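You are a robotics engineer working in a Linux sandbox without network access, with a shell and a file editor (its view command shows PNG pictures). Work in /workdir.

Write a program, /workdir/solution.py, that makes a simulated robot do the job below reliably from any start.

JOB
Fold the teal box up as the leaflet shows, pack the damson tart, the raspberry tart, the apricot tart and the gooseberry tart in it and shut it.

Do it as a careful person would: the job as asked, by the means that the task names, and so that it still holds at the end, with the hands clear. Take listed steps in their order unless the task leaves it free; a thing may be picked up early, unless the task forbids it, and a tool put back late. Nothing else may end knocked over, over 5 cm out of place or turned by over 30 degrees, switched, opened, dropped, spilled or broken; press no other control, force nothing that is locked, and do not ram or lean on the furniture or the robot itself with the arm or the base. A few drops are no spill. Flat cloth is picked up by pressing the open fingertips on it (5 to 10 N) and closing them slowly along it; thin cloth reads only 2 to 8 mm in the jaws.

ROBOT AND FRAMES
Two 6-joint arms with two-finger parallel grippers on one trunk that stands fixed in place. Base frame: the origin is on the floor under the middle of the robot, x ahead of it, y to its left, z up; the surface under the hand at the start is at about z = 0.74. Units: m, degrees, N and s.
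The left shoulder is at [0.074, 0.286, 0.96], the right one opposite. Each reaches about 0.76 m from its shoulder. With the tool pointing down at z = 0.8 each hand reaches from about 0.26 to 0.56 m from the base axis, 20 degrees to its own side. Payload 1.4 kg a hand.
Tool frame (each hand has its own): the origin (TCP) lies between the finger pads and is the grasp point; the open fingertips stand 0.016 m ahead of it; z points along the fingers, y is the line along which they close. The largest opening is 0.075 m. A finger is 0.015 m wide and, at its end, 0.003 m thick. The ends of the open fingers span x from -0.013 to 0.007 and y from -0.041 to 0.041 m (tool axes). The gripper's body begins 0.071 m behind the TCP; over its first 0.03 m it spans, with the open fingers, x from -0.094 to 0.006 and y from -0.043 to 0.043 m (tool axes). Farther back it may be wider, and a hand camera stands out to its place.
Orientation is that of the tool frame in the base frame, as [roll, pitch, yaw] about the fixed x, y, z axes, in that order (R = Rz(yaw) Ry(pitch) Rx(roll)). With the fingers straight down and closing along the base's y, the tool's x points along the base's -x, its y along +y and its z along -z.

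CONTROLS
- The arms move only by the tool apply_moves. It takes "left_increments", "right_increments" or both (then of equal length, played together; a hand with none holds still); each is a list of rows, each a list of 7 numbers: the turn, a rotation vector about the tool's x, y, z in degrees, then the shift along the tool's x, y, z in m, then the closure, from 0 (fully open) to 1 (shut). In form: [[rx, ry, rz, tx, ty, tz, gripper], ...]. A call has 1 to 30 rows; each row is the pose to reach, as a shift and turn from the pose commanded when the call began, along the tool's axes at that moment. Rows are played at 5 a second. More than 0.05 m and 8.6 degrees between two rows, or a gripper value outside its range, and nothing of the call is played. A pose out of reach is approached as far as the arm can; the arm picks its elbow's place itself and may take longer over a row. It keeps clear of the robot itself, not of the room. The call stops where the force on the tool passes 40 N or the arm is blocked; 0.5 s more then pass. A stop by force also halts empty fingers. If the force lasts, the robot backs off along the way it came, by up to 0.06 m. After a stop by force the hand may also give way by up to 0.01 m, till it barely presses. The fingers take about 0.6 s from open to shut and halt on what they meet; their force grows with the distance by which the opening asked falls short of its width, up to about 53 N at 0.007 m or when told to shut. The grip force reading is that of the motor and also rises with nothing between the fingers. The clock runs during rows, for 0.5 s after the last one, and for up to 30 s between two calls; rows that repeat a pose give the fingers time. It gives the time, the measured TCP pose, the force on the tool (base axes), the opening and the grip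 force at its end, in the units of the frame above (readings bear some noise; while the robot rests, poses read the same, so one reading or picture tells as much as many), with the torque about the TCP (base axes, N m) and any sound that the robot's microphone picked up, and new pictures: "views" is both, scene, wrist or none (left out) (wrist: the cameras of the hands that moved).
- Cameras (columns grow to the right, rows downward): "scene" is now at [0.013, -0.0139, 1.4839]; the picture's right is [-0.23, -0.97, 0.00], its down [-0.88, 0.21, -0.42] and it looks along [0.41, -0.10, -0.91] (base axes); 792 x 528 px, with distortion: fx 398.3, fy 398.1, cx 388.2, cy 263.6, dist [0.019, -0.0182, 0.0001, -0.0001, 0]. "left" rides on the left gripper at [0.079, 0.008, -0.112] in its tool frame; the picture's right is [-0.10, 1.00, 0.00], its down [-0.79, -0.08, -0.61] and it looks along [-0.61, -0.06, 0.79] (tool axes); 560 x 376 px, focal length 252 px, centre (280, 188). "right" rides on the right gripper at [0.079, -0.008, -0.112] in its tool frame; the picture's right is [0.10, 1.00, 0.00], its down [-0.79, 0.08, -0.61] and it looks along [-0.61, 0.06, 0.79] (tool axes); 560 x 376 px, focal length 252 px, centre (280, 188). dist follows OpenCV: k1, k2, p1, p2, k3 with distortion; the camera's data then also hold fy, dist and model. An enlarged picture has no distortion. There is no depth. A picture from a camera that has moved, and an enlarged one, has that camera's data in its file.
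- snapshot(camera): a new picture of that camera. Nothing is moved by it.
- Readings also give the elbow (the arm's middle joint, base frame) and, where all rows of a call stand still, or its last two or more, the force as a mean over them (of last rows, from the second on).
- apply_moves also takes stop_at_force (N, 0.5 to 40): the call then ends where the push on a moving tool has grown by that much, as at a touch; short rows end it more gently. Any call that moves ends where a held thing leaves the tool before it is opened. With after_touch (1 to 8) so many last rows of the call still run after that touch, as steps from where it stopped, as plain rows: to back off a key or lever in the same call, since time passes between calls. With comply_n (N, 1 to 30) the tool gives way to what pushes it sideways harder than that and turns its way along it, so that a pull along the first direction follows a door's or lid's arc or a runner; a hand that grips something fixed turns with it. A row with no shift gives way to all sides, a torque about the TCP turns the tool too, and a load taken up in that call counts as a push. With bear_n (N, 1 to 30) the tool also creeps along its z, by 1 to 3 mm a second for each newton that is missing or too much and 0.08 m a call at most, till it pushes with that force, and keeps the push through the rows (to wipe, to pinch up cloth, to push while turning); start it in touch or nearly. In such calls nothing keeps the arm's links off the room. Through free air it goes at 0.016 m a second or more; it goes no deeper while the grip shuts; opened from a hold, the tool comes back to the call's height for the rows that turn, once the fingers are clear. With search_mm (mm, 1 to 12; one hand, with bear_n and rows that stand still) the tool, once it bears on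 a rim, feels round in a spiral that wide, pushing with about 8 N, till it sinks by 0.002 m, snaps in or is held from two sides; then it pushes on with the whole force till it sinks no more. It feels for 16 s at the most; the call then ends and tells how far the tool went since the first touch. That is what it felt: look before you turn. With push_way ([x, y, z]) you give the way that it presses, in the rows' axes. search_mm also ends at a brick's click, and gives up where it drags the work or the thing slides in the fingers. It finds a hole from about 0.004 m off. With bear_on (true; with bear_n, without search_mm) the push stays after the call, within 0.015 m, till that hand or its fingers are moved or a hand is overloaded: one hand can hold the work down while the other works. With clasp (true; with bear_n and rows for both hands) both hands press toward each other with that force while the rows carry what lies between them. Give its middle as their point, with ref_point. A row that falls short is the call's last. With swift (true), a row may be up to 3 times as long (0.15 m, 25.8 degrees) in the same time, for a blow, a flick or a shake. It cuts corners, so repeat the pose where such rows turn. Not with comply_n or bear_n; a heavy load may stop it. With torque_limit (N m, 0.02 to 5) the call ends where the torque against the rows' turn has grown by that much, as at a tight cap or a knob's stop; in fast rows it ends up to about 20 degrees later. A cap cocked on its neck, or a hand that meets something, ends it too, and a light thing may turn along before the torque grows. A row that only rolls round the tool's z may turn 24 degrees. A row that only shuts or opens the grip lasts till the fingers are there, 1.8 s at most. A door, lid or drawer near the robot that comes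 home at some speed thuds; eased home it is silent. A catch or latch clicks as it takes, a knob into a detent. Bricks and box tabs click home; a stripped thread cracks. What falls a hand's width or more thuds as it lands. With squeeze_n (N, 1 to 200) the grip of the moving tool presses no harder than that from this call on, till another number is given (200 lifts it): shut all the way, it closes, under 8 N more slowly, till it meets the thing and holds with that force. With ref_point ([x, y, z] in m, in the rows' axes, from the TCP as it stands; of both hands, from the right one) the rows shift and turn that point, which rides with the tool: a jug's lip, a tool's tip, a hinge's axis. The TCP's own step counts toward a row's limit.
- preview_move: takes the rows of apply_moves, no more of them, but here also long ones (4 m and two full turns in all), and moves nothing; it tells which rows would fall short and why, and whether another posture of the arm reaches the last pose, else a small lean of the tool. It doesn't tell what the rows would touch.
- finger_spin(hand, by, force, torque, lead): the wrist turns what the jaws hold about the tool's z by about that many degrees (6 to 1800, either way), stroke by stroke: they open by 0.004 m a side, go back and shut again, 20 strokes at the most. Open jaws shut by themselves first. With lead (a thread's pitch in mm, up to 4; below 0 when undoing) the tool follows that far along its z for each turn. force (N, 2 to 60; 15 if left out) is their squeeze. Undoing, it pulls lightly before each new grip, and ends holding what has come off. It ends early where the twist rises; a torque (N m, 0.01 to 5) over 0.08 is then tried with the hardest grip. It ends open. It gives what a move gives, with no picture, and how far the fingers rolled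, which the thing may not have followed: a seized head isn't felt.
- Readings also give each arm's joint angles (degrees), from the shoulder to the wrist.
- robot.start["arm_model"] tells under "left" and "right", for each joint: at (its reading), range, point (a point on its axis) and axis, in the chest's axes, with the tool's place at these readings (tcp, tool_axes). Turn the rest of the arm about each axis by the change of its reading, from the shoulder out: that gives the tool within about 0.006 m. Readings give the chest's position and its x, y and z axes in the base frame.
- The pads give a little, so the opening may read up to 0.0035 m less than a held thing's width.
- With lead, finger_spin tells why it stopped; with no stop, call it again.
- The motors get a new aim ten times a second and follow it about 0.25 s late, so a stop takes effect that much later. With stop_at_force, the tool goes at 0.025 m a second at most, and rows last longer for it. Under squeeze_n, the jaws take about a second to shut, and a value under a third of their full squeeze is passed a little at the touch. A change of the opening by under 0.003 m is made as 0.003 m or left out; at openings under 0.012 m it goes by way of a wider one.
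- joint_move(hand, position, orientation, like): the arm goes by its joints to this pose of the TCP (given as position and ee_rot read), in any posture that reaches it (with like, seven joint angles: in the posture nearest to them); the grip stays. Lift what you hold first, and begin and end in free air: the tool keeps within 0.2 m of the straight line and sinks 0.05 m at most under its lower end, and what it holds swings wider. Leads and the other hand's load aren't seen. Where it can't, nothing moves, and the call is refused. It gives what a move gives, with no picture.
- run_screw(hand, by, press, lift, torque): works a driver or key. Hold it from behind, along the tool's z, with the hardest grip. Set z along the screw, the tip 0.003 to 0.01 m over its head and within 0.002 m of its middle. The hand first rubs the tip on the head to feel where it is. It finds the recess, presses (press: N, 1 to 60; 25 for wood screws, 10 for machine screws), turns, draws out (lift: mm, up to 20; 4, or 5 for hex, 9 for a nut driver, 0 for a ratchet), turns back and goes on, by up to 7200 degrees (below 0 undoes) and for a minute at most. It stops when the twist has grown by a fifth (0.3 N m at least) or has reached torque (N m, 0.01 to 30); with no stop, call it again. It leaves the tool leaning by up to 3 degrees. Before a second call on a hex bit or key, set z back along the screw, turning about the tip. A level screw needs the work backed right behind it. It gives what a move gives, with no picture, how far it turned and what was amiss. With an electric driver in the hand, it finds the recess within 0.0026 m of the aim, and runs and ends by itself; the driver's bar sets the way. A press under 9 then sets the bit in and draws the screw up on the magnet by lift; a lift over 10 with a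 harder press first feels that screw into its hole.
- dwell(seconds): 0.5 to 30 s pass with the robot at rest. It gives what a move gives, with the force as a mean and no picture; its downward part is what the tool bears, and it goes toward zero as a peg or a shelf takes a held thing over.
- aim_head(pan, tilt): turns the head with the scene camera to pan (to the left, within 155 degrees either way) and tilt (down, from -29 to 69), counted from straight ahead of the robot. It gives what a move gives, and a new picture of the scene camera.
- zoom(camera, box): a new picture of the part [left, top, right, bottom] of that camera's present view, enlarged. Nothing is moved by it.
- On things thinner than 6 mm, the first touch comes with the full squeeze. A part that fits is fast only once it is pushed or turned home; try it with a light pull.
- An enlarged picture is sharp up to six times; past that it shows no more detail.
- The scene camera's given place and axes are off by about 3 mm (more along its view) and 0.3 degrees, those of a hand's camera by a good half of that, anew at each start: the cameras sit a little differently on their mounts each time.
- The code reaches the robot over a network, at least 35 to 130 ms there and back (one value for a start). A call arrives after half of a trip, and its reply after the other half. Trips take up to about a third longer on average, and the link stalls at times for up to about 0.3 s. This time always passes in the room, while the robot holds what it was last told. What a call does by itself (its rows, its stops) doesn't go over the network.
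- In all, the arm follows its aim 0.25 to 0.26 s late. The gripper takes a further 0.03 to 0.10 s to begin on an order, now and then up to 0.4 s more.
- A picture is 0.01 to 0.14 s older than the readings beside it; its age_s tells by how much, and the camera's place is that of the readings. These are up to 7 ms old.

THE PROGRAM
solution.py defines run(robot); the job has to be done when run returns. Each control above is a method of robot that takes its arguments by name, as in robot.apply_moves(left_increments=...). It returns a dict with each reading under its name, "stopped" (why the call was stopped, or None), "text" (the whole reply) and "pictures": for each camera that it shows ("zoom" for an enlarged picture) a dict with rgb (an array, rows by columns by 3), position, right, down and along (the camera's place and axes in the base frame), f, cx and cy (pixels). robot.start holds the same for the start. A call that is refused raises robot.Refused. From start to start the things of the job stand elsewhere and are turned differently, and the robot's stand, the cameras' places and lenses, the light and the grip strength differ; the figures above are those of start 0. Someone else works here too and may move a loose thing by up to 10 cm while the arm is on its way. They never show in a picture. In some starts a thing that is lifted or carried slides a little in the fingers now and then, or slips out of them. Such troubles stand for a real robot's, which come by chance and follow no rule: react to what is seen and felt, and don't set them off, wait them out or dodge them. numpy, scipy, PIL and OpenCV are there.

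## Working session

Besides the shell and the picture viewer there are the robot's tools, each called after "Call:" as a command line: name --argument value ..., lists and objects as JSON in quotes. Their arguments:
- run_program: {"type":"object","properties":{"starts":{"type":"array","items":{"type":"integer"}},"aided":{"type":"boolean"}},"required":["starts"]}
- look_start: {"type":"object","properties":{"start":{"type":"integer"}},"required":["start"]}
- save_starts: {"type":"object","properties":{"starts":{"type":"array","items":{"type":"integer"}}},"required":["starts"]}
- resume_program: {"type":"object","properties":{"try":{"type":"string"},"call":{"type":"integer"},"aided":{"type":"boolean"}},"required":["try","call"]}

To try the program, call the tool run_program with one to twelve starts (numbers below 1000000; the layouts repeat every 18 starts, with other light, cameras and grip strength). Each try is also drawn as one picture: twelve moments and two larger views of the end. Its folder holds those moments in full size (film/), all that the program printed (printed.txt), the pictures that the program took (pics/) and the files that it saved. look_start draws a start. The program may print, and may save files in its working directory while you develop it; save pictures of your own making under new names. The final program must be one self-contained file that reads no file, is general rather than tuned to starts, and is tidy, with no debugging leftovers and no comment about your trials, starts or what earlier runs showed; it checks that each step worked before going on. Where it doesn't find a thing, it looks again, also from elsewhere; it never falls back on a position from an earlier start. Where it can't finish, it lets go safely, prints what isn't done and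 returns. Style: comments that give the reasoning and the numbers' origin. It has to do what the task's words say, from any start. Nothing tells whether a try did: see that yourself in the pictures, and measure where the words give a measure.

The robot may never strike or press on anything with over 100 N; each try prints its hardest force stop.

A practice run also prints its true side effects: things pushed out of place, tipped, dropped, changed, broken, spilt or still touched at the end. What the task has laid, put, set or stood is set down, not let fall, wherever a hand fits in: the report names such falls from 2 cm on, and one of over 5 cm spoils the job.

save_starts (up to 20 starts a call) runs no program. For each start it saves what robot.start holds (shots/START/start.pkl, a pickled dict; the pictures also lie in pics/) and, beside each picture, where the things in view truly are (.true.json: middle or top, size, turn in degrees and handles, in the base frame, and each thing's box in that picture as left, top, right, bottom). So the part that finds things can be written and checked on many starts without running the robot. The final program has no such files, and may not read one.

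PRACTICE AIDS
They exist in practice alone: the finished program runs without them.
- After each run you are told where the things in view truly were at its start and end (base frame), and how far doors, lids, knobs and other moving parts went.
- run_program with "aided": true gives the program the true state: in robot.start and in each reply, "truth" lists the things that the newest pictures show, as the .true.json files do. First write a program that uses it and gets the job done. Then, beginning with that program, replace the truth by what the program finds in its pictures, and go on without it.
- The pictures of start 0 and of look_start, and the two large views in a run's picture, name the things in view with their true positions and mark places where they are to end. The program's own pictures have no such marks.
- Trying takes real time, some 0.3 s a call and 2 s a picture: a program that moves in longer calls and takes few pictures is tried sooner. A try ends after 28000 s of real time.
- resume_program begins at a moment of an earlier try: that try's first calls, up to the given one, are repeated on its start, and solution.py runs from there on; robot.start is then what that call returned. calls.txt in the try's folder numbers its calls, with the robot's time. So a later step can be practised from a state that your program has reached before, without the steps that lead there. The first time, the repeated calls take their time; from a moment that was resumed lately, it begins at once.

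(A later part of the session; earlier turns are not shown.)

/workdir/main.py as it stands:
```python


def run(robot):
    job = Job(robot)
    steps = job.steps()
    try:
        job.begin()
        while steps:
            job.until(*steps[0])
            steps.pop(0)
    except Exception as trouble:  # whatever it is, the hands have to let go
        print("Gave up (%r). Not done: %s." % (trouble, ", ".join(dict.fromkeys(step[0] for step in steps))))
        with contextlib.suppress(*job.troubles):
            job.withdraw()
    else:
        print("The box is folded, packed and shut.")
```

```bash
cd /workdir && wc -l core.py model.py sight.py paths.py steps.py main.py && cat steps.py
```

```text
   452 core.py
   113 model.py
   447 sight.py
   461 paths.py
   528 steps.py
    16 main.py
  2017 total


# ---------------------------------------------------------------- the job

# Where the box best lies for each part of the job, as (x, y, yaw): from charts of the arms' reach.
WALLS, WINGS, PACKING = [(360, 240, 10)], [(310, 400, -25), (500, 150, 40)], [(420, 140, 15)]
DETOURS = sorted(itertools.product(range(-90, 91, 10), range(-120, 201, 20), range(-40, 41, 5)),
                 key=lambda detour: np.linalg.norm(vec(*detour) / (15, 30, 8)))
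PARKED = vec(-72, 10, 80, 75, 90, 0)  # out to the side, where the head sees past the arm
GAZES = ((10, 60), (30, 56), (-15, 56))
SIGN_HEIGHT = 290.0
LOCKED = {"sideL": 89.0, "sideR": 89.0, "fearL": 90.0, "fearR": 90.0, "front": 90.0, "top": 86.0, "inner": 93.0}
LID_GUESSES = [{"back": back, "lid": lid, "flap": 70 if back + lid < 168 else 90}
               for back in (50, *range(26, 91, 8)) for lid in (50, *range(-2, 95, 3))]


def along(outline, spacing):
    return np.vstack([np.linspace(a, b, int(np.linalg.norm(b - a) / spacing) + 2) for a, b in zip(outline, np.roll(outline, -1, 0))])


def depth_in(outline, place):
    return cv2.pointPolygonTest(np.float32(outline[:, :2]), tuple(map(float, place[:2])), True)


def onward(arm, ways):
    """A path from that point on at which the hand is."""
    return ways[np.argmin([np.linalg.norm(difference(way.tool, arm.tool)) for way in ways]):]


def merit(plans):
    return min(plan.merit for plan in plans) if plans else -np.inf


class Job:
    def __init__(self, robot):
        self.rig, self.troubles = Rig(robot), (Failed, robot.Refused)
        self.left, self.right, self.head = self.rig.left, self.rig.right, Head(self.rig)
        self.box, self.angles, self.guesses = None, dict.fromkeys(PANELS, 0.0), []
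        self.table, self.boards, self.signs, self.tarts = None, [], [], {}
        self.map, self.things, self.pressed = None, np.zeros((0, 3)), False
        self.rolls = {name: itertools.cycle((0, 0.9, -0.7, 1.7)) for name in PANELS}

    # ------------------------------------------------------------ looking

    def look(self):
        """Find the box, its panels' angles and what stands round it anew, with the arms out of the way."""
        self.park(self.left)
        self.park(self.right)
        for attempt, gaze in enumerate(GAZES[:1] + GAZES):
            self.head.aim(gaze)
            wide = self.head.view()
            self.map = TableMap(wide)
            # The box is sought in the shape that it should have, and in that of the first guess at another.
            shapes = [{**self.angles, **guess} for guess in [{}] + self.guesses[:1]]
            if all(found := [self.map.find_box(shape, None if attempt else self.box) for shape in shapes]):
                view = self.head.view(np.vstack([self.map.teal_patch(), found[0](card_points(self.angles))]))
                view.whole = wide
                score, box, angles = max((sight_box(view, box, self.angles, self.guesses) for box in (self.box, *found) if box),
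                                         key=lambda seen: seen[0])
                if score > (0.55 if attempt else 0.75):  # a right fit finds nine tenths of the borders, a wrong one a third
                    self.box, self.angles, self.guesses = box, {**angles, **(LOCKED if angles["front"] > 80 else {})}, []
                    self.table, boards, self.signs = self.map.survey(box, angles, self.table)
                    # A shadow beside the board would add to it, so its outline is kept while all of that is still dark.
                    self.boards = [next((old for old in self.boards if min(depth_in(new, point) for point in old) > -9), new)
                                   for new in boards]
                    self.tarts = {name: place for name in FILLINGS if (place := self.find_tart(wide, name)) is not None}
                    return self.take_stock()
            self.guesses = self.guesses or [{name: a} for name in PANELS if self.angles[name] > 5 for a in range(0, 121, 4)]
        raise Failed("the box is not to be seen")

    def find_tart(self, view, name, near=None):
        """A tart's place, in the box, on the board or on the table; None if the picture doesn't show it."""
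        place = vec(430, 0, TABLE + BOARD) if near is None else near
        for reach, cell in ((480, 2.0) if near is None else (30, 1.0), (12, 0.7)):
            place, score = find_tart(view, name, place, reach, cell, self.table)
            inside = np.abs(self.box.local(place)[:2]).max() < SIDE_CREASE
            # One whose middle is off the board by less than its radius leans on the board's edge.
            over = max((depth_in(board, place) for board in self.boards), default=-np.inf)
            place[2] = TABLE + (CARD if inside else np.interp(over, (-26, -16, 4), (0, BOARD / 2, BOARD)))
        return place if score > 0.35 else None  # a tart scores 0.55 or more, anything else about 0.2

    def hand_picture(self, arm):
        self.rig.wait(0.5)  # the picture is older than the readings
        return self.rig.zoom(arm.name, (0, 0), self.rig.robot.start["pictures"][arm.name]["rgb"].shape[1::-1])

    def hand_view(self, arm):
        picture = self.hand_picture(arm)
        return View(picture, arm.tool * arm.mount)

    def seek(self, name):
        """Look from several sides, with the hands' cameras, for a tart that the head doesn't see."""
        for arm in (self.right, self.left):
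            for tool in self.viewpoints(arm, 5):
                if name not in self.tarts:
                    self.go(arm, Way(tool, FULL_OPENING))
                    if (place := self.find_tart(self.hand_view(arm), name)) is not None:
                        self.tarts[name] = place
            self.park(arm)
        if name not in self.tarts:
            raise Failed("the %s tart is not to be seen" % name)

    def box_moved(self):
        return TableMap(self.head.view(self.box(card_points(self.angles)), 60)).astray(self.box, self.angles, self.map) > 500

    def take_stock(self):
        """Points on all that stands round the box. A sign is taken for a wall on its foot, though it leans back."""
        things = [TART_SKIN + place for name, place in self.tarts.items() if not self.is_packed(name)]
        things += [along(board, 8) + BOARD * EZ for board in self.boards]
        things += [along(sign, 20) + height * EZ for sign in self.signs for height in np.arange(0, SIGN_HEIGHT, 20)]
        things = np.vstack(things + [np.zeros((0, 3))])
        self.things = things[things[:, 0] < 760]

    def is_packed(self, name):
        """Whether a tart stands in one quarter of the box, clear of where the wings and the flap will come down."""
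        return name in self.tarts and np.abs(self.box.local(self.tarts[name]) - SPOTS).max(1).min() < 12

    def expect(self, **angles):
        """Note the angle at which a panel should come to rest. The next look searches all others as well."""
        self.angles.update(angles)
        self.guesses = [{name: a} for name in angles for a in range(0, 125, 2)]

    def viewpoints(self, arm, count):
        """Poses from which a hand sees the blank, chosen to tell the most about the arm's errors."""
        random, points, found = np.random.default_rng(0), self.obstacles(), []
        for _ in range(4000):
            # The camera sees best 22 degrees off the tool's axis, just past the fingertips.
            target, distance = self.box((0, random.uniform(-90, 150), 0)), random.uniform(230, 400)
            R = turn((*random.normal(0, 28, 2), 0)) @ turn(random.uniform(-120, 120) * EZ) @ axes(-EZ, -EX)
            tool = placed(target, R, vec(79, 0, -112) + distance * vec(-0.37, 0, 0.93))
            if (len(found) < 250 and R[2, 0] * 0.37 - R[2, 2] * 0.93 > 0.6 and tool(TIP)[2] > TABLE + 70
                    and arm.margin(Way(tool)) > 6 and self.rig.clearance(arm, tool, FULL_OPENING, points) > 50):
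                q = arm.joints(Way(tool))
                # A turn of each joint, and a shift of the foot, move the tool so.
                slopes = np.c_[np.stack([difference(arm.pose(q + change), tool) for change in np.eye(6)], 1), np.eye(6, 3)]
                slopes /= VIEW_NOISE[:, None] * (distance / 250) ** 2
                found.append((q, slopes.T @ slopes))
        certainty, chosen = np.diag(ERROR_SPREAD[:9] ** -2.0), []
        while found and len(chosen) < count:
            q, gain = found.pop(int(np.argmax([np.linalg.slogdet(certainty + gain)[1] for _, gain in found])))
            certainty = certainty + gain
            chosen.append(q)
        tour = [arm.q]
        while chosen:
            tour.append(chosen.pop(int(np.argmin([np.abs(q - tour[-1]).max() for q in chosen]))))
        return [arm.pose(q) for q in tour[1:]]

    def calibrate(self, arm):
        """Learn where a hand truly is, from its own camera's views of the flat blank."""
        box, shots = self.box, []
        for tool in self.viewpoints(arm, 12):
            self.go(arm, Way(tool, FULL_OPENING))
            picture = self.hand_picture(arm)
            shots.append((arm.q, picture))
        self.look()
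        if len(shots) < 8 or np.abs(difference(self.box, box)).max() > 2:
            raise Failed("the blank was moved meanwhile")
        arm.calibrated = fit_arm(arm, shots, box) >= 0.7 * len(shots)
        if not arm.calibrated:
            arm.correct(USUAL_ERROR)
        arm.take(self.rig.reply)
        arm.settle()
        self.rig.sync(arm)

    # ------------------------------------------------------------ getting about

    def obstacles(self):
        return np.vstack([self.things, self.box(card_points(self.angles))]) if self.box else self.things

    def go(self, arm, way):
        arm.parked = False
        self.rig.travel(arm, way.tool, way.opening, self.obstacles())

    def park(self, arm):
        if not arm.parked:
            self.go(arm, Way(arm.pose(PARKED), arm.way.opening))
            self.rig.sync(arm)
            arm.parked = True

    def approach(self, plan):
        """Go to where a path begins, and see that nobody has moved the box meanwhile. Gives the arm and the other legs."""
        self.go(plan.arm, plan.legs[0][0])
        if self.box_moved():
            raise Failed("the box has been moved")
        return plan.arm, *plan.legs[1:]

    def reach(self, arm, ways, **options):
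        """A leg on which the hand should meet nothing hard."""
        if self.rig.move(arm, ways, **options):
            raise Failed("the %s hand met something" % arm.name)

    def withdraw(self):
        """Ease off, let go and draw each hand back along its fingers."""
        for arm in (self.right, self.left):
            if arm.tool(TIP)[2] < TABLE + 200 and not arm.parked:
                tool, opening = arm.tool, min(arm.opening + 16, FULL_OPENING)
                self.rig.move(arm, [Way(tool)])
                self.rig.jaws(arm, opening)
                self.rig.move(arm, [way for back in (20, 45) if arm.margin(way := backed_off(Way(tool, opening), back)) > -1], step=12)

    def attempt(self, what, act, *details):
        """Whether an act ran its course. If not, the hands are drawn back."""
        try:
            act(*details)
            return True
        except self.troubles as trouble:
            print("%s: %s" % (what, trouble))
            with contextlib.suppress(*self.troubles):
                self.withdraw()
            return False

    def until(self, what, done, act, *details, tries=12):
        """Act until a new look shows the thing done."""
        for _ in range(tries):
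            if done():
                return
            self.attempt(what, act, *details)
            if not any(self.attempt(what, self.look) for _ in range(3)):
                raise Failed(what)
        if not done():
            raise Failed(what)

    # ------------------------------------------------------------ placing the box

    def choose(self, box, lots, least):
        """The best plan from a lot of paths, for the box at a place, or from each of two lots for two hands at once."""
        def plans(lot, *other):
            return lot.plans(self.rig, box, self.things, least, *other)

        alone, best = list(itertools.islice(plans(lots[-1]), 1)), []
        if len(lots) == 1 or not alone:
            return alone
        for first in plans(lots[0]):
            if merit([first] + alone) <= merit(best):
                break
            if second := next(plans(lots[1], first.arm.bulk_at(first.legs[-1][-1].tool)), None):
                best = max(best, [first, second], key=merit)
        return best

    def footing(self, box):
        """How well the table bears the base, and the lid once its turn has come, where the head sees them."""
        borne = [(x, y, 0) for x in (-75, 75) for y in (-75, FLAP_CREASE if self.angles["bearL"] > 60 else 75)]
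        return box(borne)[:, 0].min() - max(self.table[0][0], STAND - 5)

    def free_room(self):
        """A function that tells how far the box at a place, with its lid laid down, is from all else."""
        card = card_points({**self.angles, "back": 0, "lid": 0})
        things = cKDTree(np.vstack([self.things[:, :2], (9000, 0)]))
        return lambda box: things.query(box(card)[:, :2], distance_upper_bound=50)[0].min()

    def place_for(self, stations, lots):
        """The best of the free places near some stations from which the paths can be followed, and its merit.

        Without stations, it is a place at half the arms' reach where the box is turned as it is now.
        """
        room, best = self.free_room(), (-np.inf, None, -np.inf)
        for station in stations or [(410, max(self.box.p[1], 180), self.box.yaw)]:
            count = 0
            for detour in (detour for detour in DETOURS if stations or not detour[2]):
                if count >= (5 if best[2] > 2.5 else 25) or best[0] > 4.5:
                    break
                x, y, yaw = vec(*station) + detour
                box = level(x, y, TABLE, yaw)
                if self.footing(box) > 5 and room(box) > 15 and (plans := self.choose(box, lots, 3)):
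                    found = merit(plans) - np.linalg.norm(vec(*detour) / (40, 80, 20)), box, merit(plans)
                    best, count = max(best, found, key=lambda entry: entry[0]), count + 1
        return best[1:]

    def arrange(self, stations, *lots, content=5.0):
        """Plans for some lots of paths. The box stays where it is, unless it would lie much better near a station.

        It is slid by a wall. Until one stands up within reach, it is dragged under a fingertip, which can't turn it.
        """
        flat = max(self.angles["sideL"], self.angles["sideR"]) < 12
        grips = [hauling, carrying] if self.angles["front"] > 80 else [carrying]
        for shifts in range(4):
            here = self.footing(self.box) > -15 and self.choose(self.box, lots, 1)
            if merit(here) >= content - 3 * (shifts + flat):
                return here
            goal, there = self.place_for(None if flat else stations, lots)
            if merit(here) >= there - 2 - 2 * shifts or here and np.abs(difference(goal, self.box) * (1, 1, 1, 3, 3, 3)).max() < 7:
                break
            if flat or not any(self.shift(goal, paths, self.handle) for paths in grips):
                if not flat:
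                    goal = self.angles["front"] < 80 and self.place_for(None, [carrying(self.angles, [Frame()])])[0]
                if not (goal and np.linalg.norm(goal.p - self.box.p) > 12 and self.shift(goal, dragging, self.drag)):
                    break
            self.look()
        if here := self.choose(self.box, lots, 0):
            return here
        raise Failed("there is no place where the hands can get at the box")

    def shift(self, goal, paths, slide):
        """Slide the box toward a place, round what is in the way, as far as one grip reaches. Tells whether it could."""
        room, middle = self.free_room(), self.box.toward(goal, 0.5)
        routes = [[a.toward(b, t) for a, b in ((self.box, via), (via, goal)) for t in np.linspace(0.2, 1, 5)]
                  for via in (middle, Frame(self.box.p, goal.R), Frame(goal.p, self.box.R), middle + 50 * EY, middle + -40 * EX)]
        for count in (10, 7, 5, 3):
            for route in sorted(routes, key=lambda route: -min(*map(room, route), 12)):
                poses = [self.box.inverse() * pose for pose in [self.box] + route[:count]]
                if (min(map(room, route[:count])) > min(room(self.box), 6) - 2
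                        and (plans := self.choose(self.box, [paths(self.angles, poses)], 1))):
                    if self.angles["front"] < 80:
                        self.guesses = [{name: a} for name in ("sideL", "sideR") for a in range(0, 125, 2)]
                    slide(*plans)
                    self.box = route[count - 1]
                    return True
        return False

    def drag(self, plan):
        arm, slide, away = self.approach(plan)
        self.reach(arm, slide[:1], step=8, squeeze_n=15)
        self.rig.move(arm, slide[1:], step=12)
        self.rig.move(arm, away)

    def handle(self, plan, seconds=0, squeeze=30):
        """Grip the card, go out along a path, stay there while the crease takes a set, come back and let go."""
        arm, around, out, back, away = self.approach(plan)
        self.reach(arm, around, step=10, squeeze_n=squeeze)
        self.rig.jaws(arm, 0, rows=1)
        self.rig.move(arm, out[:1], step=4, holding=True)  # the jaws are slow to follow a panel that turns in them
        if self.rig.move(arm, out[1:], step=18, holding=True):
            back = onward(arm, back)
        elif seconds:
            self.rig.wait(seconds)
        self.rig.move(arm, back, holding=True)
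        self.rig.jaws(arm, away[0].opening, rows=2)
        self.rig.move(arm, away)

    # ------------------------------------------------------------ folding

    def pinch(self, name):
        plan, = self.arrange(WALLS, pinching(name, self.angles))
        rig, (arm, press, touch, stroke, release, away) = self.rig, self.approach(plan)
        self.expect(**{name: 16.0})
        # Both fingers bear only within a degree of roll, so each new try has another. Far out, the arm's links bend.
        roll, deeper = next(self.rolls[name]) + 0.6 * name.endswith("R"), 0.0

        def amended(way, opening=None):
            R = way.tool.R @ turn(-roll * np.sign(way.at[1]) * EX)
            return Way(placed(way.tool(way.at) - deeper * EZ, R, way.at), way.opening if opening is None else opening, way.force, way.at)

        # Close to the robot the arm is stiff, so that a small error in height takes much of the press.
        for tries in (3, 2, 1, 0):
            stop = rig.move(arm, map(amended, press), step=5, squeeze_n=17)
            if not tries or not stop and arm.force[2] > 24:
                break
            rig.move(arm, [amended(press[0]), plan.legs[0][0]], step=5)
            deeper += -0.7 if stop else 1.0
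        rig.move(arm, [amended(touch[0])] * 2, step=8)
        rig.jaws(arm, 0, rows=1)
        rig.move(arm, [amended(way, 0) for way in stroke + stroke[-1:]])
        arm.way.opening = stroke[-1].opening
        rig.move(arm, release * 2, step=10)
        rig.move(arm, away, step=15)

    def bend(self, name, stations, steadied=False):
        """Bend a panel; the right hand may steady the box meanwhile, where the table alone would let it turn."""
        lots = [pressing(self.angles, 6, "right"), bending(name, self.angles, 0)] if steadied else [bending(name, self.angles)]
        plans = self.arrange(stations, *lots, content=5 if self.angles["sideL"] > 35 else -3)
        if steadied:
            self.press(plans[0])
        try:
            self.handle(plans[-1], 7)
        finally:
            self.expect(**{name: 82.0})
        if steadied:
            self.ease_off(plans[0])

    def press(self, plan):
        arm, down = self.approach(plan)
        self.rig.move(arm, down + down[-1:], step=6, squeeze_n=15)
        if arm.tool(TIP)[2] < TABLE + WALL - 5:
            raise Failed("the fingers slid off the wall")

    def ease_off(self, plan):
        self.rig.move(plan.arm, plan.legs[1][1::-1] + plan.legs[0], step=8)

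    def raise_side(self, name):
        if self.angles[name] < 13:
            self.pinch(name)
        else:
            self.bend(name, WALLS)

    def roll_front(self):
        holder, roller = self.arrange(WALLS, holding(self.angles), rolling(self.angles))
        rig, (left, around, tipped, upright) = self.rig, self.approach(holder)
        self.reach(left, around, step=10, squeeze_n=30)
        rig.jaws(left, 0, rows=1)
        rig.move(left, upright + tipped, step=8)
        right, (hover, under, roll, rock, up, seat, away) = roller.arm, roller.legs
        self.go(right, hover[0])
        self.reach(right, under, step=10, squeeze_n=30)
        before = {name: self.angles[name] for name in LOCKED}
        # Unless the tabs hold it, the wall springs back to 70 degrees or less.
        self.guesses = [{**before, "front": front, "top": 0.58 * curl, "inner": 0.42 * curl}
                        for front in (52, *range(0, 73, 4)) for curl in (100, *range(0, 121, 10))] + [LOCKED]
        self.angles.update(LOCKED)
        rig.move(left, upright, step=8)
        for way in roll:
            rig.move(right, [way], step=10)
        for squeeze in (40, 53, 53):
            rig.move(right, rock, step=10, squeeze_n=squeeze)
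            if right.opening < 11.5:  # the finished wall is 9.6 mm thick
                rig.jaws(right, up[0].opening)
                rig.move(right, up * 2, step=8)
                rig.jaws(right, 0, squeeze_n=30)
                rig.move(right, seat, step=10, squeeze_n=10)  # the pads slide on the front wall, and take the inner one along
                break
        rig.jaws(right, right.opening + 7)
        rig.move(right, away)
        rig.move(left, [Way(upright[0].tool, 0)])
        rig.jaws(left, 30)
        rig.move(left, [Way(upright[0].tool + 45 * EZ)])

    def lock_front(self):
        """Roll the front wall over the ears; once it stays there, press its tabs home. If they don't click, they missed the slots."""
        self.pressed = self.angles["front"] > 80 and not self.pressed
        if not self.pressed:
            return self.roll_front()
        plan, = self.arrange(WALLS, pressing(self.angles, 28, "left"), content=0)
        self.press(plan)
        self.ease_off(plan)

    def raise_back(self):
        plan, = self.arrange(WALLS, tipping(self.angles))
        try:
            self.handle(plan, 7, squeeze=40)
        finally:
            self.expect(back=32.0)

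    # ------------------------------------------------------------ packing and shutting

    def pack(self):
        """Carry the first tart that isn't in its place yet."""
        rig, waiting = self.rig, [name for name in FILLINGS if not self.is_packed(name)]
        if waiting[0] not in self.tarts:
            self.seek(waiting[0])
        places = [self.tarts[name] for name in waiting if name in self.tarts]
        packed = [self.box.local(place) for name, place in self.tarts.items() if name not in waiting]
        plan, = self.arrange(PACKING, Packing(places, packed, self.angles), content=-2)
        arm, (hover, down, toward, over, put, away) = plan.arm, plan.legs
        self.go(arm, hover[0])
        place = self.find_tart(self.hand_view(arm), waiting[0], places[0])
        if place is None or np.linalg.norm(place - places[0]) > 12:
            raise Failed("the %s tart has been moved" % waiting[0])
        pick = Way(down[0].tool + (place - places[0]))
        self.reach(arm, [pick] * 2, step=10, squeeze_n=4)
        rig.move(arm, [Way(pick.tool, Packing.TIGHT + more) for more in (18, 12, 8, 4, 0, 0, 0)])
        if arm.opening + 1.2 * arm.grip < Packing.TIGHT + 3.5:
            raise Failed("the %s tart isn't between the fingers" % waiting[0])
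        if rig.move(arm, toward, holding=True) or self.box_moved() or rig.move(arm, over, holding=True):
            rig.move(arm, onward(arm, (toward + over)[::-1]), holding=True)
            put, away = [pick], hover
        rig.move(arm, put * 2, step=8, holding=True)
        rig.jaws(arm, away[0].opening)
        rig.move(arm, away, step=12)

    def shut(self):
        """Bring the lid down, and hold it there while its creases take a set."""
        if self.angles["back"] + self.angles["lid"] > 168:  # the flap is in already
            closer, = self.arrange(PACKING, pressing(self.angles, 6, "left", 0), content=0)
            self.press(closer)
            away = closer.legs[1][0], closer.legs[0][0]
        else:
            tucker, closer = self.arrange(PACKING, tucking(self.angles), closing(self.angles), content=2)
            self.tuck(tucker, closer)
            away = closer.legs[-1]
        self.angles, self.guesses = {**self.angles, "back": 87.5, "lid": 92.0, "flap": 90.0}, LID_GUESSES
        self.rig.wait(12)
        self.rig.move(closer.arm, away[:1], step=3)
        self.rig.move(closer.arm, away[1:])

    def tuck(self, tucker, closer):
        rig, (right, down, out, inward, off) = self.rig, self.approach(tucker)
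        self.reach(right, down + down[-1:], step=8, squeeze_n=8)
        left, (hover, over, lower, home, _) = closer.arm, closer.legs
        self.go(left, hover[0])
        self.guesses = LID_GUESSES

        def check():
            """The finger comes to rest within 2 mm of its aim, unless card stands on card, which mustn't be forced."""
            if left.tool(left.way.at)[2] > left.way.tool(left.way.at)[2] + 4.5:
                rig.move(right, [backed_off(right.way, 40)])
                rig.move(left, over[:-6:-1], step=12)
                raise Failed("the lid caught on a wall")

        rig.move(left, over, step=12)
        rig.move(right, out, step=15)
        rig.move(left, lower[:1] * 2, step=8)
        check()
        rig.move(right, inward[:1], step=8)
        rig.together(lower, inward)
        check()
        rig.move(right, off, step=10)
        rig.move(left, home, step=4)
        check()

    # ------------------------------------------------------------ the leaflet's steps

    def steps(self):
        """Each as (what is to be done, whether it is, how, details)."""
        def stands(name, least):
            return lambda: self.angles[name] > least

        steps = [("learning the %s arm" % arm.name, lambda arm=arm: arm.calibrated, self.calibrate, arm) for arm in (self.left, self.right)]
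        steps += [("raising the sides", stands(name, 72), self.raise_side, name) for name in ("sideL", "sideR")]
        steps += [("turning the front ears in", stands(name, 74), self.bend, name, WALLS) for name in ("fearL", "fearR")]
        steps += [("rolling the front wall over", lambda: self.pressed and self.rig.clicks and self.angles["front"] > 80, self.lock_front)]
        steps += [("turning the back ears in", stands(name, 76), self.bend, name, WALLS, True) for name in ("bearR", "bearL")]
        steps += [("loosening the wings", stands(name, 12), self.pinch, name) for name in ("wingL", "wingR")]
        steps += [("raising the back wall", stands("back", 24), self.raise_back)]
        steps += [("folding the wings and the flap", stands(name, least), self.bend, name, station)
                  for name, least, station in (("wingR", 81, WINGS), ("wingL", 81, WINGS), ("flap", 60, PACKING))]
        steps += [("packing the %s tart" % name, lambda count=count: all(map(self.is_packed, list(FILLINGS)[:count])), self.pack)
                  for count, name in enumerate(FILLINGS, 1)]
        return steps + [("shutting the lid", lambda: self.angles["back"] + self.angles["lid"] > 177.5 and not any(map(self.is_packed, FILLINGS)),
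                         self.shut)]

    def begin(self):
        """Find the flat blank, and set the head's camera right by it."""
        self.park(self.left)
        self.park(self.right)
        for gaze in GAZES[:1] + GAZES:
            self.head.aim(gaze)
            self.box = self.head.level()
            if self.box:
                return self.look()
        raise Failed("the blank is not to be seen")
```

```bash
cd /workdir && cat core.py && cat main.py
```

```text
"""Fold the teal box as its leaflet shows, pack the four tarts in it and shut it.

The box is modelled as panels on creases, and that model is fitted to the head's pictures after every
act: it tells where the box lies and whether the act worked. Each arm first learns its own errors from
its camera's views of the flat blank. The hands' paths are laid out in the box's frame, several for each
act; the one with the most room is taken, and the box is slid to a better place where none has enough.
"""

import contextlib
import functools
import itertools
import re

import cv2
import numpy as np
from scipy.optimize import least_squares
from scipy.spatial import cKDTree
from scipy.spatial.distance import cdist
from scipy.spatial.transform import Rotation

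# Lengths are in mm, angles in degrees and forces in N, except at the robot's interface.
EX, EY, EZ = np.eye(3)
TABLE = 740.0


class Failed(Exception):
    """A step that could not be brought off."""


def vec(*v):
    return np.array(v, float)


def unit(v):
    return np.asarray(v, float) / np.linalg.norm(v)


def cross(a, b):
    return vec(a[1] * b[2] - a[2] * b[1], a[2] * b[0] - a[0] * b[2], a[0] * b[1] - a[1] * b[0])


def sin(a):
    return np.sin(a * (np.pi / 180))


def cos(a):
    return np.cos(a * (np.pi / 180))


def atan2(y, x):
    return np.degrees(np.arctan2(y, x))


def turn(rotvec):
    return cv2.Rodrigues(np.radians(np.asarray(rotvec, float)))[0]


def rotvec(R):
    return np.degrees(Rotation.from_matrix(R).as_rotvec())


def axes(z, x):
    """The orientation whose z is as given and whose x is as near to the given one as can be."""
    z = unit(z)
    x = unit(np.asarray(x, float) - z * np.dot(x, z))
    return np.stack([x, cross(z, x), z], 1)


class Frame:
    """A place and an orientation."""

    def __init__(self, p=(0, 0, 0), R=np.eye(3)):
        self.p, self.R = np.array(p, float), R

    def __call__(self, points):
        return np.asarray(points, float) @ self.R.T + self.p

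    def __mul__(self, other):
        return Frame(self(other.p), self.R @ other.R)

    def __add__(self, shift):
        return Frame(self.p + shift, self.R)

    def local(self, points):
        return (np.asarray(points, float) - self.p) @ self.R

    def inverse(self):
        return Frame(-self.p @ self.R, self.R.T)

    def toward(self, other, t):
        return Frame(self.p + t * (other.p - self.p), self.R @ turn(t * rotvec(self.R.T @ other.R)))

    @property
    def yaw(self):
        return atan2(self.R[1, 0], self.R[0, 0])


def level(x, y, z, yaw):
    return Frame((x, y, z), turn(yaw * EZ))


def placed(point, R, tool_point):
    """The tool's pose that has orientation R and one of its points at a given place."""
    return Frame(np.asarray(point, float) - R @ np.asarray(tool_point, float), R)


# ---------------------------------------------------------------- arms

# Link lengths and joint ranges follow from robot.start["arm_model"]. The joints are base yaw,
# shoulder, elbow, wrist pitch, wrist yaw and roll.
UPPER_ARM, FOREARM, ELBOW_BEND, WRIST_LINK = 264.0, 252.3, 13.76, 74.0
WRIST_TO_TCP = vec(44.0, 0, 166.3)
JOINT_LOW, JOINT_HIGH = vec(-148, -88, 2, -88, 2, -118), vec(173, 118, 175, 88, 178, 118)
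# N mm a radian, from how far each joint gives under a known push, the links' own flex included.
JOINT_STIFFNESS = vec(160, 250, 250, 21.5, 11.7, 10.8) * 1000
FULL_OPENING = 75.0
TIP = vec(0, 0, 17.5)  # the fingers touch 1.5 mm ahead of where they are seen to end


def fingertip(side, opening):
    """The middle of one finger's end, on the pad's side, in tool axes."""
    return TIP + EY * side * opening / 2


def lowest_corner(pitch):
    """Where the shut fingers touch a level face, with the hand leaning to its camera's side by pitch."""
    return TIP + 5 * np.sign(pitch) * EX


def forward(side, q):
    """The tool's pose at joint angles q, with a point on each joint's axis and that axis."""
    out = vec(cos(-side * q[0]), sin(-side * q[0]), 0)
    across = cross(EZ, out)

    def rising(angle):
        return cos(angle) * out + sin(angle) * EZ

    foot = vec(60, 300 * side, 960)
    shoulder = foot + 20 * out
    elbow = shoulder + UPPER_ARM * rising(90 - q[1])
    pitch = elbow + FOREARM * rising(90 - q[1] - q[2] + ELBOW_BEND)
    link = rising(90 - q[1] - q[2] - q[3])
    wrist = pitch + WRIST_LINK * link
    z = link * cos(q[4] - 90) + across * side * sin(q[4] - 90)
    x = rising(-q[1] - q[2] - q[3])
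    x = x * cos(q[5]) - side * cross(z, x) * sin(q[5])
    R = np.stack([x, cross(z, x), z], 1)
    return (Frame(wrist + R @ WRIST_TO_TCP, R), np.array([foot, shoulder, elbow, pitch, wrist, wrist]),
            np.array([-side * EZ, across, across, across, side * cross(link, across), -side * z]))


def inverse(side, tool):
    """The joint angles (elbow up) for a pose or a stack of poses; nan where the arm is too short or too long."""
    wrist = tool.p - tool.R @ WRIST_TO_TCP - vec(60, 300 * side, 960)
    yaw = atan2(wrist[..., 1], wrist[..., 0])

    def out(v):
        return cos(yaw) * v[..., 0] + sin(yaw) * v[..., 1]

    x, y, z = (tool.R[..., i] for i in range(3))
    dip = atan2(-z[..., 2], out(z))
    r, h = out(wrist) - WRIST_LINK * cos(dip) - 20, wrist[..., 2] + WRIST_LINK * sin(dip)
    span = np.hypot(r, h)
    span = np.where((span > 50) & (span < UPPER_ARM + FOREARM - 2), span, np.nan)
    upper = atan2(h, r) + np.degrees(np.arccos((UPPER_ARM ** 2 + span ** 2 - FOREARM ** 2) / (2 * UPPER_ARM * span)))
    fore = atan2(h - UPPER_ARM * sin(upper), r - UPPER_ARM * cos(upper))
    aside = np.degrees(np.arcsin(np.clip(cos(yaw) * z[..., 1] - sin(yaw) * z[..., 0], -1, 1)))
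    roll = atan2(sin(dip) * out(y) + cos(dip) * y[..., 2], -sin(dip) * out(x) - cos(dip) * x[..., 2])
    return np.stack([-side * yaw, 90 - upper, upper - fore + ELBOW_BEND, dip + fore - ELBOW_BEND,
                     90 + side * aside, -side * roll], -1)


def hand_gap(points, opening):
    """How far points, in tool axes, are from the hand; below zero within it."""
    x, y, z = points[:, 0], np.abs(points[:, 1]), points[:, 2]
    thick = np.interp(z, (-50, -12, 16), (23, 6.8, 2.2))
    flare = np.interp(z, (-54, -42, -26, 16), (-97, -60, -42, -5.5))
    finger = np.max([z - 16, -58 - z, x - 6, 0.73 * (flare - x), opening / 2 - y, y - opening / 2 - thick], 0)
    body = np.max([z + 56, -210 - z, x - 8, -97 - x, y - 45], 0)
    camera = np.max([z + 103, -140 - z, x - 104, -x, y - 22], 0)
    return np.minimum(np.minimum(finger, body), camera)


def hand_outline(opening):
    """The hand's corners in tool axes, apart from the fingers' ends."""
    fingers = [(x, s * (opening / 2 + thick), z) for s in (1, -1)
               for x, z, thick in ((6, -12, 7), (-30, -12, 7), (6, -50, 23), (-60, -42, 20))]
    body = [(x, s * 45, z) for s in (1, -1) for x, z in ((8, -58), (-97, -54), (8, -200), (-97, -200))]
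    camera = [(104, s * 22, z) for s in (1, -1) for z in (-103, -137)]
    return np.array(fingers + body + camera, float)


def hand_skin():
    grid = np.mgrid[-95:104:16.5, -42:43:14, -205:17:17].reshape(3, -1).T
    gap = hand_gap(grid, 0)
    return grid[(gap < 2) & (gap > -14)]


HAND_SKIN, FOREARM_RADIUS = hand_skin(), 40.0


def forearm(side, q):
    """Points along the middle of the forearm and the wrist."""
    joints = forward(side, q)[1]
    return np.vstack([np.linspace(joints[2], joints[3], 7), joints[4]])


def body_gap(points):
    """How far points are from the room that the robot keeps free round its stand and its shoulders."""
    x, y, z = points[:, 0], np.abs(points[:, 1]), points[:, 2]
    return min(np.max([x - 172, y - 440, z - 878], 0).min(), np.max([x - 128, y - 345, z - 985], 0).min())


class Way:
    """A point of a path: the tool's true pose, the opening, the force that a point of the tool exerts, and
    where the box has been taken by then."""

    def __init__(self, tool, opening=None, force=(0, 0, 0), at=TIP, box=Frame()):
        self.tool, self.opening, self.box = tool, opening, box
        self.force, self.at = np.array(force, float), np.array(at, float)

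    def on(self, box):
        """From the box's frame to the robot's."""
        return Way(box * self.tool, self.opening, box.R @ self.force, self.at, box * self.box)

    def toward(self, other, t):
        return Way(self.tool.toward(other.tool, t), self.opening + t * (other.opening - self.opening),
                   self.force + t * (other.force - self.force), self.at + t * (other.at - self.at))


def thinned(ways):
    """A path without the points that all but repeat the one before."""
    kept = ways[-1:]
    for way in ways[-2::-1]:
        change = way.tool.inverse() * kept[0].tool
        if np.linalg.norm(change.p) > 8 or np.linalg.norm(rotvec(change.R)) > 2:
            kept.insert(0, way)
    return kept


# What the readings don't show. The links bend by so many degrees for each metre of the hand's lever about
# a joint. The rest differs from start to start: the offsets of the six joints, the shift and the lean of the
# arm's foot, and the shift of the tool. All are from the hands' cameras' places over the blank.
SAG = vec(0, 1.5, 0, 7.3, 8.2, 4)
USUAL_ERROR = vec(0, 0, 0, 0, 0, 0, 0, 0, 0, 0, -0.9, 1.3, 0, 0.4)
ERROR_SPREAD = vec(1, 1, 1, 3, 3, 3, 10, 5, 4, 0.3, 0.3, 0.8, 0.8, 0.8)


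def torques(side, q, point, force):
    """What a force at a point of the tool takes from each joint."""
    tool, points, directions = forward(side, q)
    return (directions * np.cross(tool(point) - points, force)).sum(1)


def sag(side, q):
    return SAG * torques(side, q, (-30, 0, -110), -EZ) / 1000


class Arm:
    """One arm: what its readings truly mean, and what it has been told last."""

    def __init__(self, name, reply):
        self.name, self.side = name, 1 if name == "left" else -1
        self.mount, self.calibrated, self.parked = None, False, False
        self.correct(USUAL_ERROR)
        self.take(reply)
        self.way = Way(self.tool, self.opening)
        self.settle()

    def correct(self, error):
        foot, lean = vec(60, 300 * self.side, 960), turn((*error[9:11], 0))
        self.error, self.foot = error, Frame(foot + error[6:9] - lean @ foot, lean)

    def take(self, reply):
        turned = Rotation.from_euler("xyz", reply[self.name + "_ee_rot"], degrees=True).as_matrix()
        self.read = Frame(vec(*reply[self.name + "_position"]) * 1000, turned)
        self.q = np.delete(vec(*reply[self.name + "_joint angles"]), 2)
        fine = inverse(self.side, self.read)  # the pose is given more finely than the angles
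        if np.abs(fine - self.q).max() < 3:
            self.q = fine
        self.tool = self.true(self.q)
        self.bulk = self.tool(HAND_SKIN), forearm(self.side, self.q + self.error[:6])
        self.opening = reply[self.name + "_opening"] * 1000
        self.grip = reply[self.name + "_gripper_force"]
        self.force = vec(*reply[self.name + "_force"])

    def settle(self):
        """Go on from where the arm stands, as the robot does after a stop."""
        self.told, self.way = self.read, Way(self.tool, self.way.opening)

    def pose(self, angles):
        """The tool's pose at the true angles of the joints."""
        return self.foot * forward(self.side, angles)[0] * Frame(self.error[11:])

    def true(self, q):
        """The tool's pose at the angles that are read."""
        return self.pose(q + self.error[:6] + sag(self.side, q + self.error[:6]))

    def joints(self, way):
        """The true angles to aim at. The joints are springs, so a force is got by aiming beyond the pose."""
        angles = inverse(self.side, self.foot.inverse() * (way.tool + way.tool.R @ -self.error[11:]))
        if way.force.any():
            angles = angles + np.degrees(torques(self.side, angles, way.at, way.force) / JOINT_STIFFNESS)
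        return angles

    def bulk_at(self, tool):
        """Points on the hand, and along the middle of the forearm."""
        return tool(HAND_SKIN), forearm(self.side, self.joints(Way(tool)))

    def order(self, way):
        """The pose to tell the robot."""
        angles = self.joints(way)
        if np.isnan(angles).any():
            raise Failed("a pose is out of the %s arm's reach" % self.name)
        return forward(self.side, angles - sag(self.side, angles) - self.error[:6])[0]

    def margin(self, way):
        """The room, in degrees, to a joint's stop or to the straight elbow."""
        q = self.joints(way) - self.error[:6]
        room = np.minimum(np.minimum(q - JOINT_LOW, JOINT_HIGH - q).min(-1), (q[..., 2] - ELBOW_BEND - 12) / 2)
        return np.where(np.isnan(room), -90.0, room)

    def rows(self, ways, step):
        """The path cut into rows of at most step mm; a repeated way is a row that stands still."""
        rows, last = [], self.way
        for way in ways:
            way = Way(way.tool, last.opening if way.opening is None else way.opening, way.force, way.at)
            a, b = self.order(last), self.order(way)
            # Three mm count as a degree; the robot takes 8.6 degrees a row at the most.
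            count = max(np.linalg.norm(b.p - a.p) / step, np.linalg.norm(rotvec(a.R.T @ b.R)) / min(7, step / 3), 1)
            count = int(np.ceil(count - 1e-6))
            rows += [last.toward(way, (i + 1) / count) for i in range(count)]
            last = way
        return rows

    def tell(self, ways):
        """One row for each way, as the robot takes them."""
        start, rows = self.told.inverse(), []
        for self.way, self.told in [(way, self.order(way)) for way in ways]:
            change, closure = start * self.told, np.clip(1 - self.way.opening / FULL_OPENING, 0, 1)
            rows.append([float(v) for v in (*rotvec(change.R), *change.p / 1000, closure)])
        return {self.name + "_increments": rows}


class Rig:
    """The robot, moved along paths of true poses."""

    def __init__(self, robot):
        self.robot, self.reply = robot, robot.start
        self.left, self.right = Arm("left", robot.start), Arm("right", robot.start)
        self.clicks = 0

    def take(self, reply):
        self.reply = reply
        self.left.take(reply)
        self.right.take(reply)
        self.clicks += reply["text"].lower().count("click")

    def move(self, arm, ways, step=25, holding=False, **options):
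        """Play a path at step mm a row (a fifth of a second). Tells why it stopped, if it met something."""
        rows = arm.rows(ways, step)
        while rows:
            self.take(self.robot.apply_moves(**arm.tell(rows[:30]), views="none", **options))
            stop, played = self.reply["stopped"], 30
            if stop:
                played = int(row[1]) if (row := re.search(r"row (\d+)", stop)) else 1
                arm.way = rows[:played][-1]
                arm.settle()
                if "left the tool" not in stop:
                    return stop
                if holding:  # else it was only card that sprang off the fingers, and the path goes on
                    raise Failed("the %s hand lost its hold" % arm.name)
            rows = rows[played:]
        return None

    def together(self, left, right):
        """Play two paths at once, a way of each to a row."""
        self.take(self.robot.apply_moves(**self.left.tell(left), **self.right.tell(right), views="none"))
        if self.reply["stopped"]:
            self.left.settle()
            self.right.settle()
            raise Failed("the hands met something")

    def sync(self, arm):
        """Rows count from the pose that the robot was told last; only a move by the joints names it outright."""
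        told = arm.order(arm.way)
        angles = Rotation.from_matrix(told.R).as_euler("xyz", degrees=True)
        self.take(self.robot.joint_move(hand=arm.name, position=(told.p / 1000).tolist(), orientation=angles.tolist(),
                                        like=np.insert(arm.q, 2, 0).tolist()))
        arm.told = told

    def zoom(self, camera, low, high):
        return self.robot.zoom(camera=camera, box=[int(round(v)) for v in (*low, *high)])["pictures"]["zoom"]

    def wait(self, seconds):
        self.take(self.robot.dwell(seconds=seconds))

    def jaws(self, arm, opening, rows=3, **options):
        way = Way(arm.way.tool, opening, arm.way.force, arm.way.at)
        return self.move(arm, [way] * rows, **options)

    def clearance(self, arm, tool, opening, points, other=None):
        """The room between an arm at a pose and the table, the robot itself, some points and the other arm's bulk."""
        skin, limb = other or (self.right if arm is self.left else self.left).bulk
        mine = forearm(arm.side, arm.joints(Way(tool)))
        corners = tool(hand_outline(opening))
        room = min(corners[:, 2].min() - TABLE, body_gap(corners), body_gap(mine) - FOREARM_RADIUS + 10)
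        for things, radius in ((points, 0), (skin, 12), (limb, FOREARM_RADIUS)):
            if len(things):
                room = min(room, hand_gap(tool.local(things), opening).min() - radius,
                           cdist(mine, things).min() - radius - FOREARM_RADIUS)
        return room

    def travel(self, arm, tool, opening, points):
        """Up, across by the joints and down to a pose, just so high that the table and the points are missed."""
        def raised(pose, height):
            """Straight up as far as the wrist allows, and the rest with the shoulder."""
            for rise in np.arange(height, -1, -10):
                if rise < 10 or arm.margin(Way(pose + rise * EZ)) > 2:
                    q = arm.joints(Way(pose + rise * EZ))
                    return [arm.joints(Way(pose)), q, q - vec(0, (height - rise) / 5, 0, 0, 0, 0)]

        def line(a, b):
            count = int(np.abs((b - a) * vec(1.5, 1.5, 1.5, 1, 1, 1)).max() / 4) + 1
            return [arm.pose(a + t * (b - a)) for t in np.arange(1, count + 1) / count]

        def room(poses, openings):
            return min(self.clearance(arm, pose, wide, points) for pose in poses for wide in openings)

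        start, before = arm.way.tool, arm.way.opening
        if np.isnan(arm.joints(Way(start)) + arm.joints(Way(tool))).any():
            raise Failed("a pose is out of the %s arm's reach" % arm.name)
        paths = []
        for height in (40, 70, 100, 140, 180, 230, 280, 340):
            up, down = (raised(pose, max(TABLE + height - pose(TIP)[2], 0)) for pose in (start, tool))
            rising, across = line(*up[:2]) + line(*up[1:]), line(up[2], down[2])
            sinking = line(down[2], down[1]) + line(down[1], down[0])
            # The ends may be as close to things as they have to be; between them the hand keeps 20 mm off.
            spare = min(room(rising, [before]) - min(room([start], [before]) - 2, 8),
                        room(sinking, [opening]) - min(room([tool], [opening]) - 2, 8),
                        room(across, [FULL_OPENING]) - 20, min(pose(TIP)[2] for pose in across) - TABLE - 35)
            paths.append((spare, [Way(pose, before) for pose in rising] + [Way(pose, opening) for pose in across + sinking]))
            if spare >= 0:
                break
        spare, ways = max(paths, key=lambda path: path[0])
        if spare < -12:
            raise Failed("the %s arm finds no free way" % arm.name)
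        if self.move(arm, thinned(ways), step=40):
            raise Failed("the %s arm met something on its way" % arm.name)
        astray = arm.told.inverse() * arm.read
        if np.linalg.norm(astray.p) > 8 or np.linalg.norm(rotvec(astray.R)) > 3:
            self.sync(arm)


def run(robot):
    job = Job(robot)
    steps = job.steps()
    try:
        job.begin()
        while steps:
            job.until(*steps[0])
            steps.pop(0)
    except Exception as trouble:  # whatever it is, the hands have to let go
        print("Gave up (%r). Not done: %s." % (trouble, ", ".join(dict.fromkeys(step[0] for step in steps))))
        with contextlib.suppress(*job.troubles):
            job.withdraw()
    else:
        print("The box is folded, packed and shut.")
```

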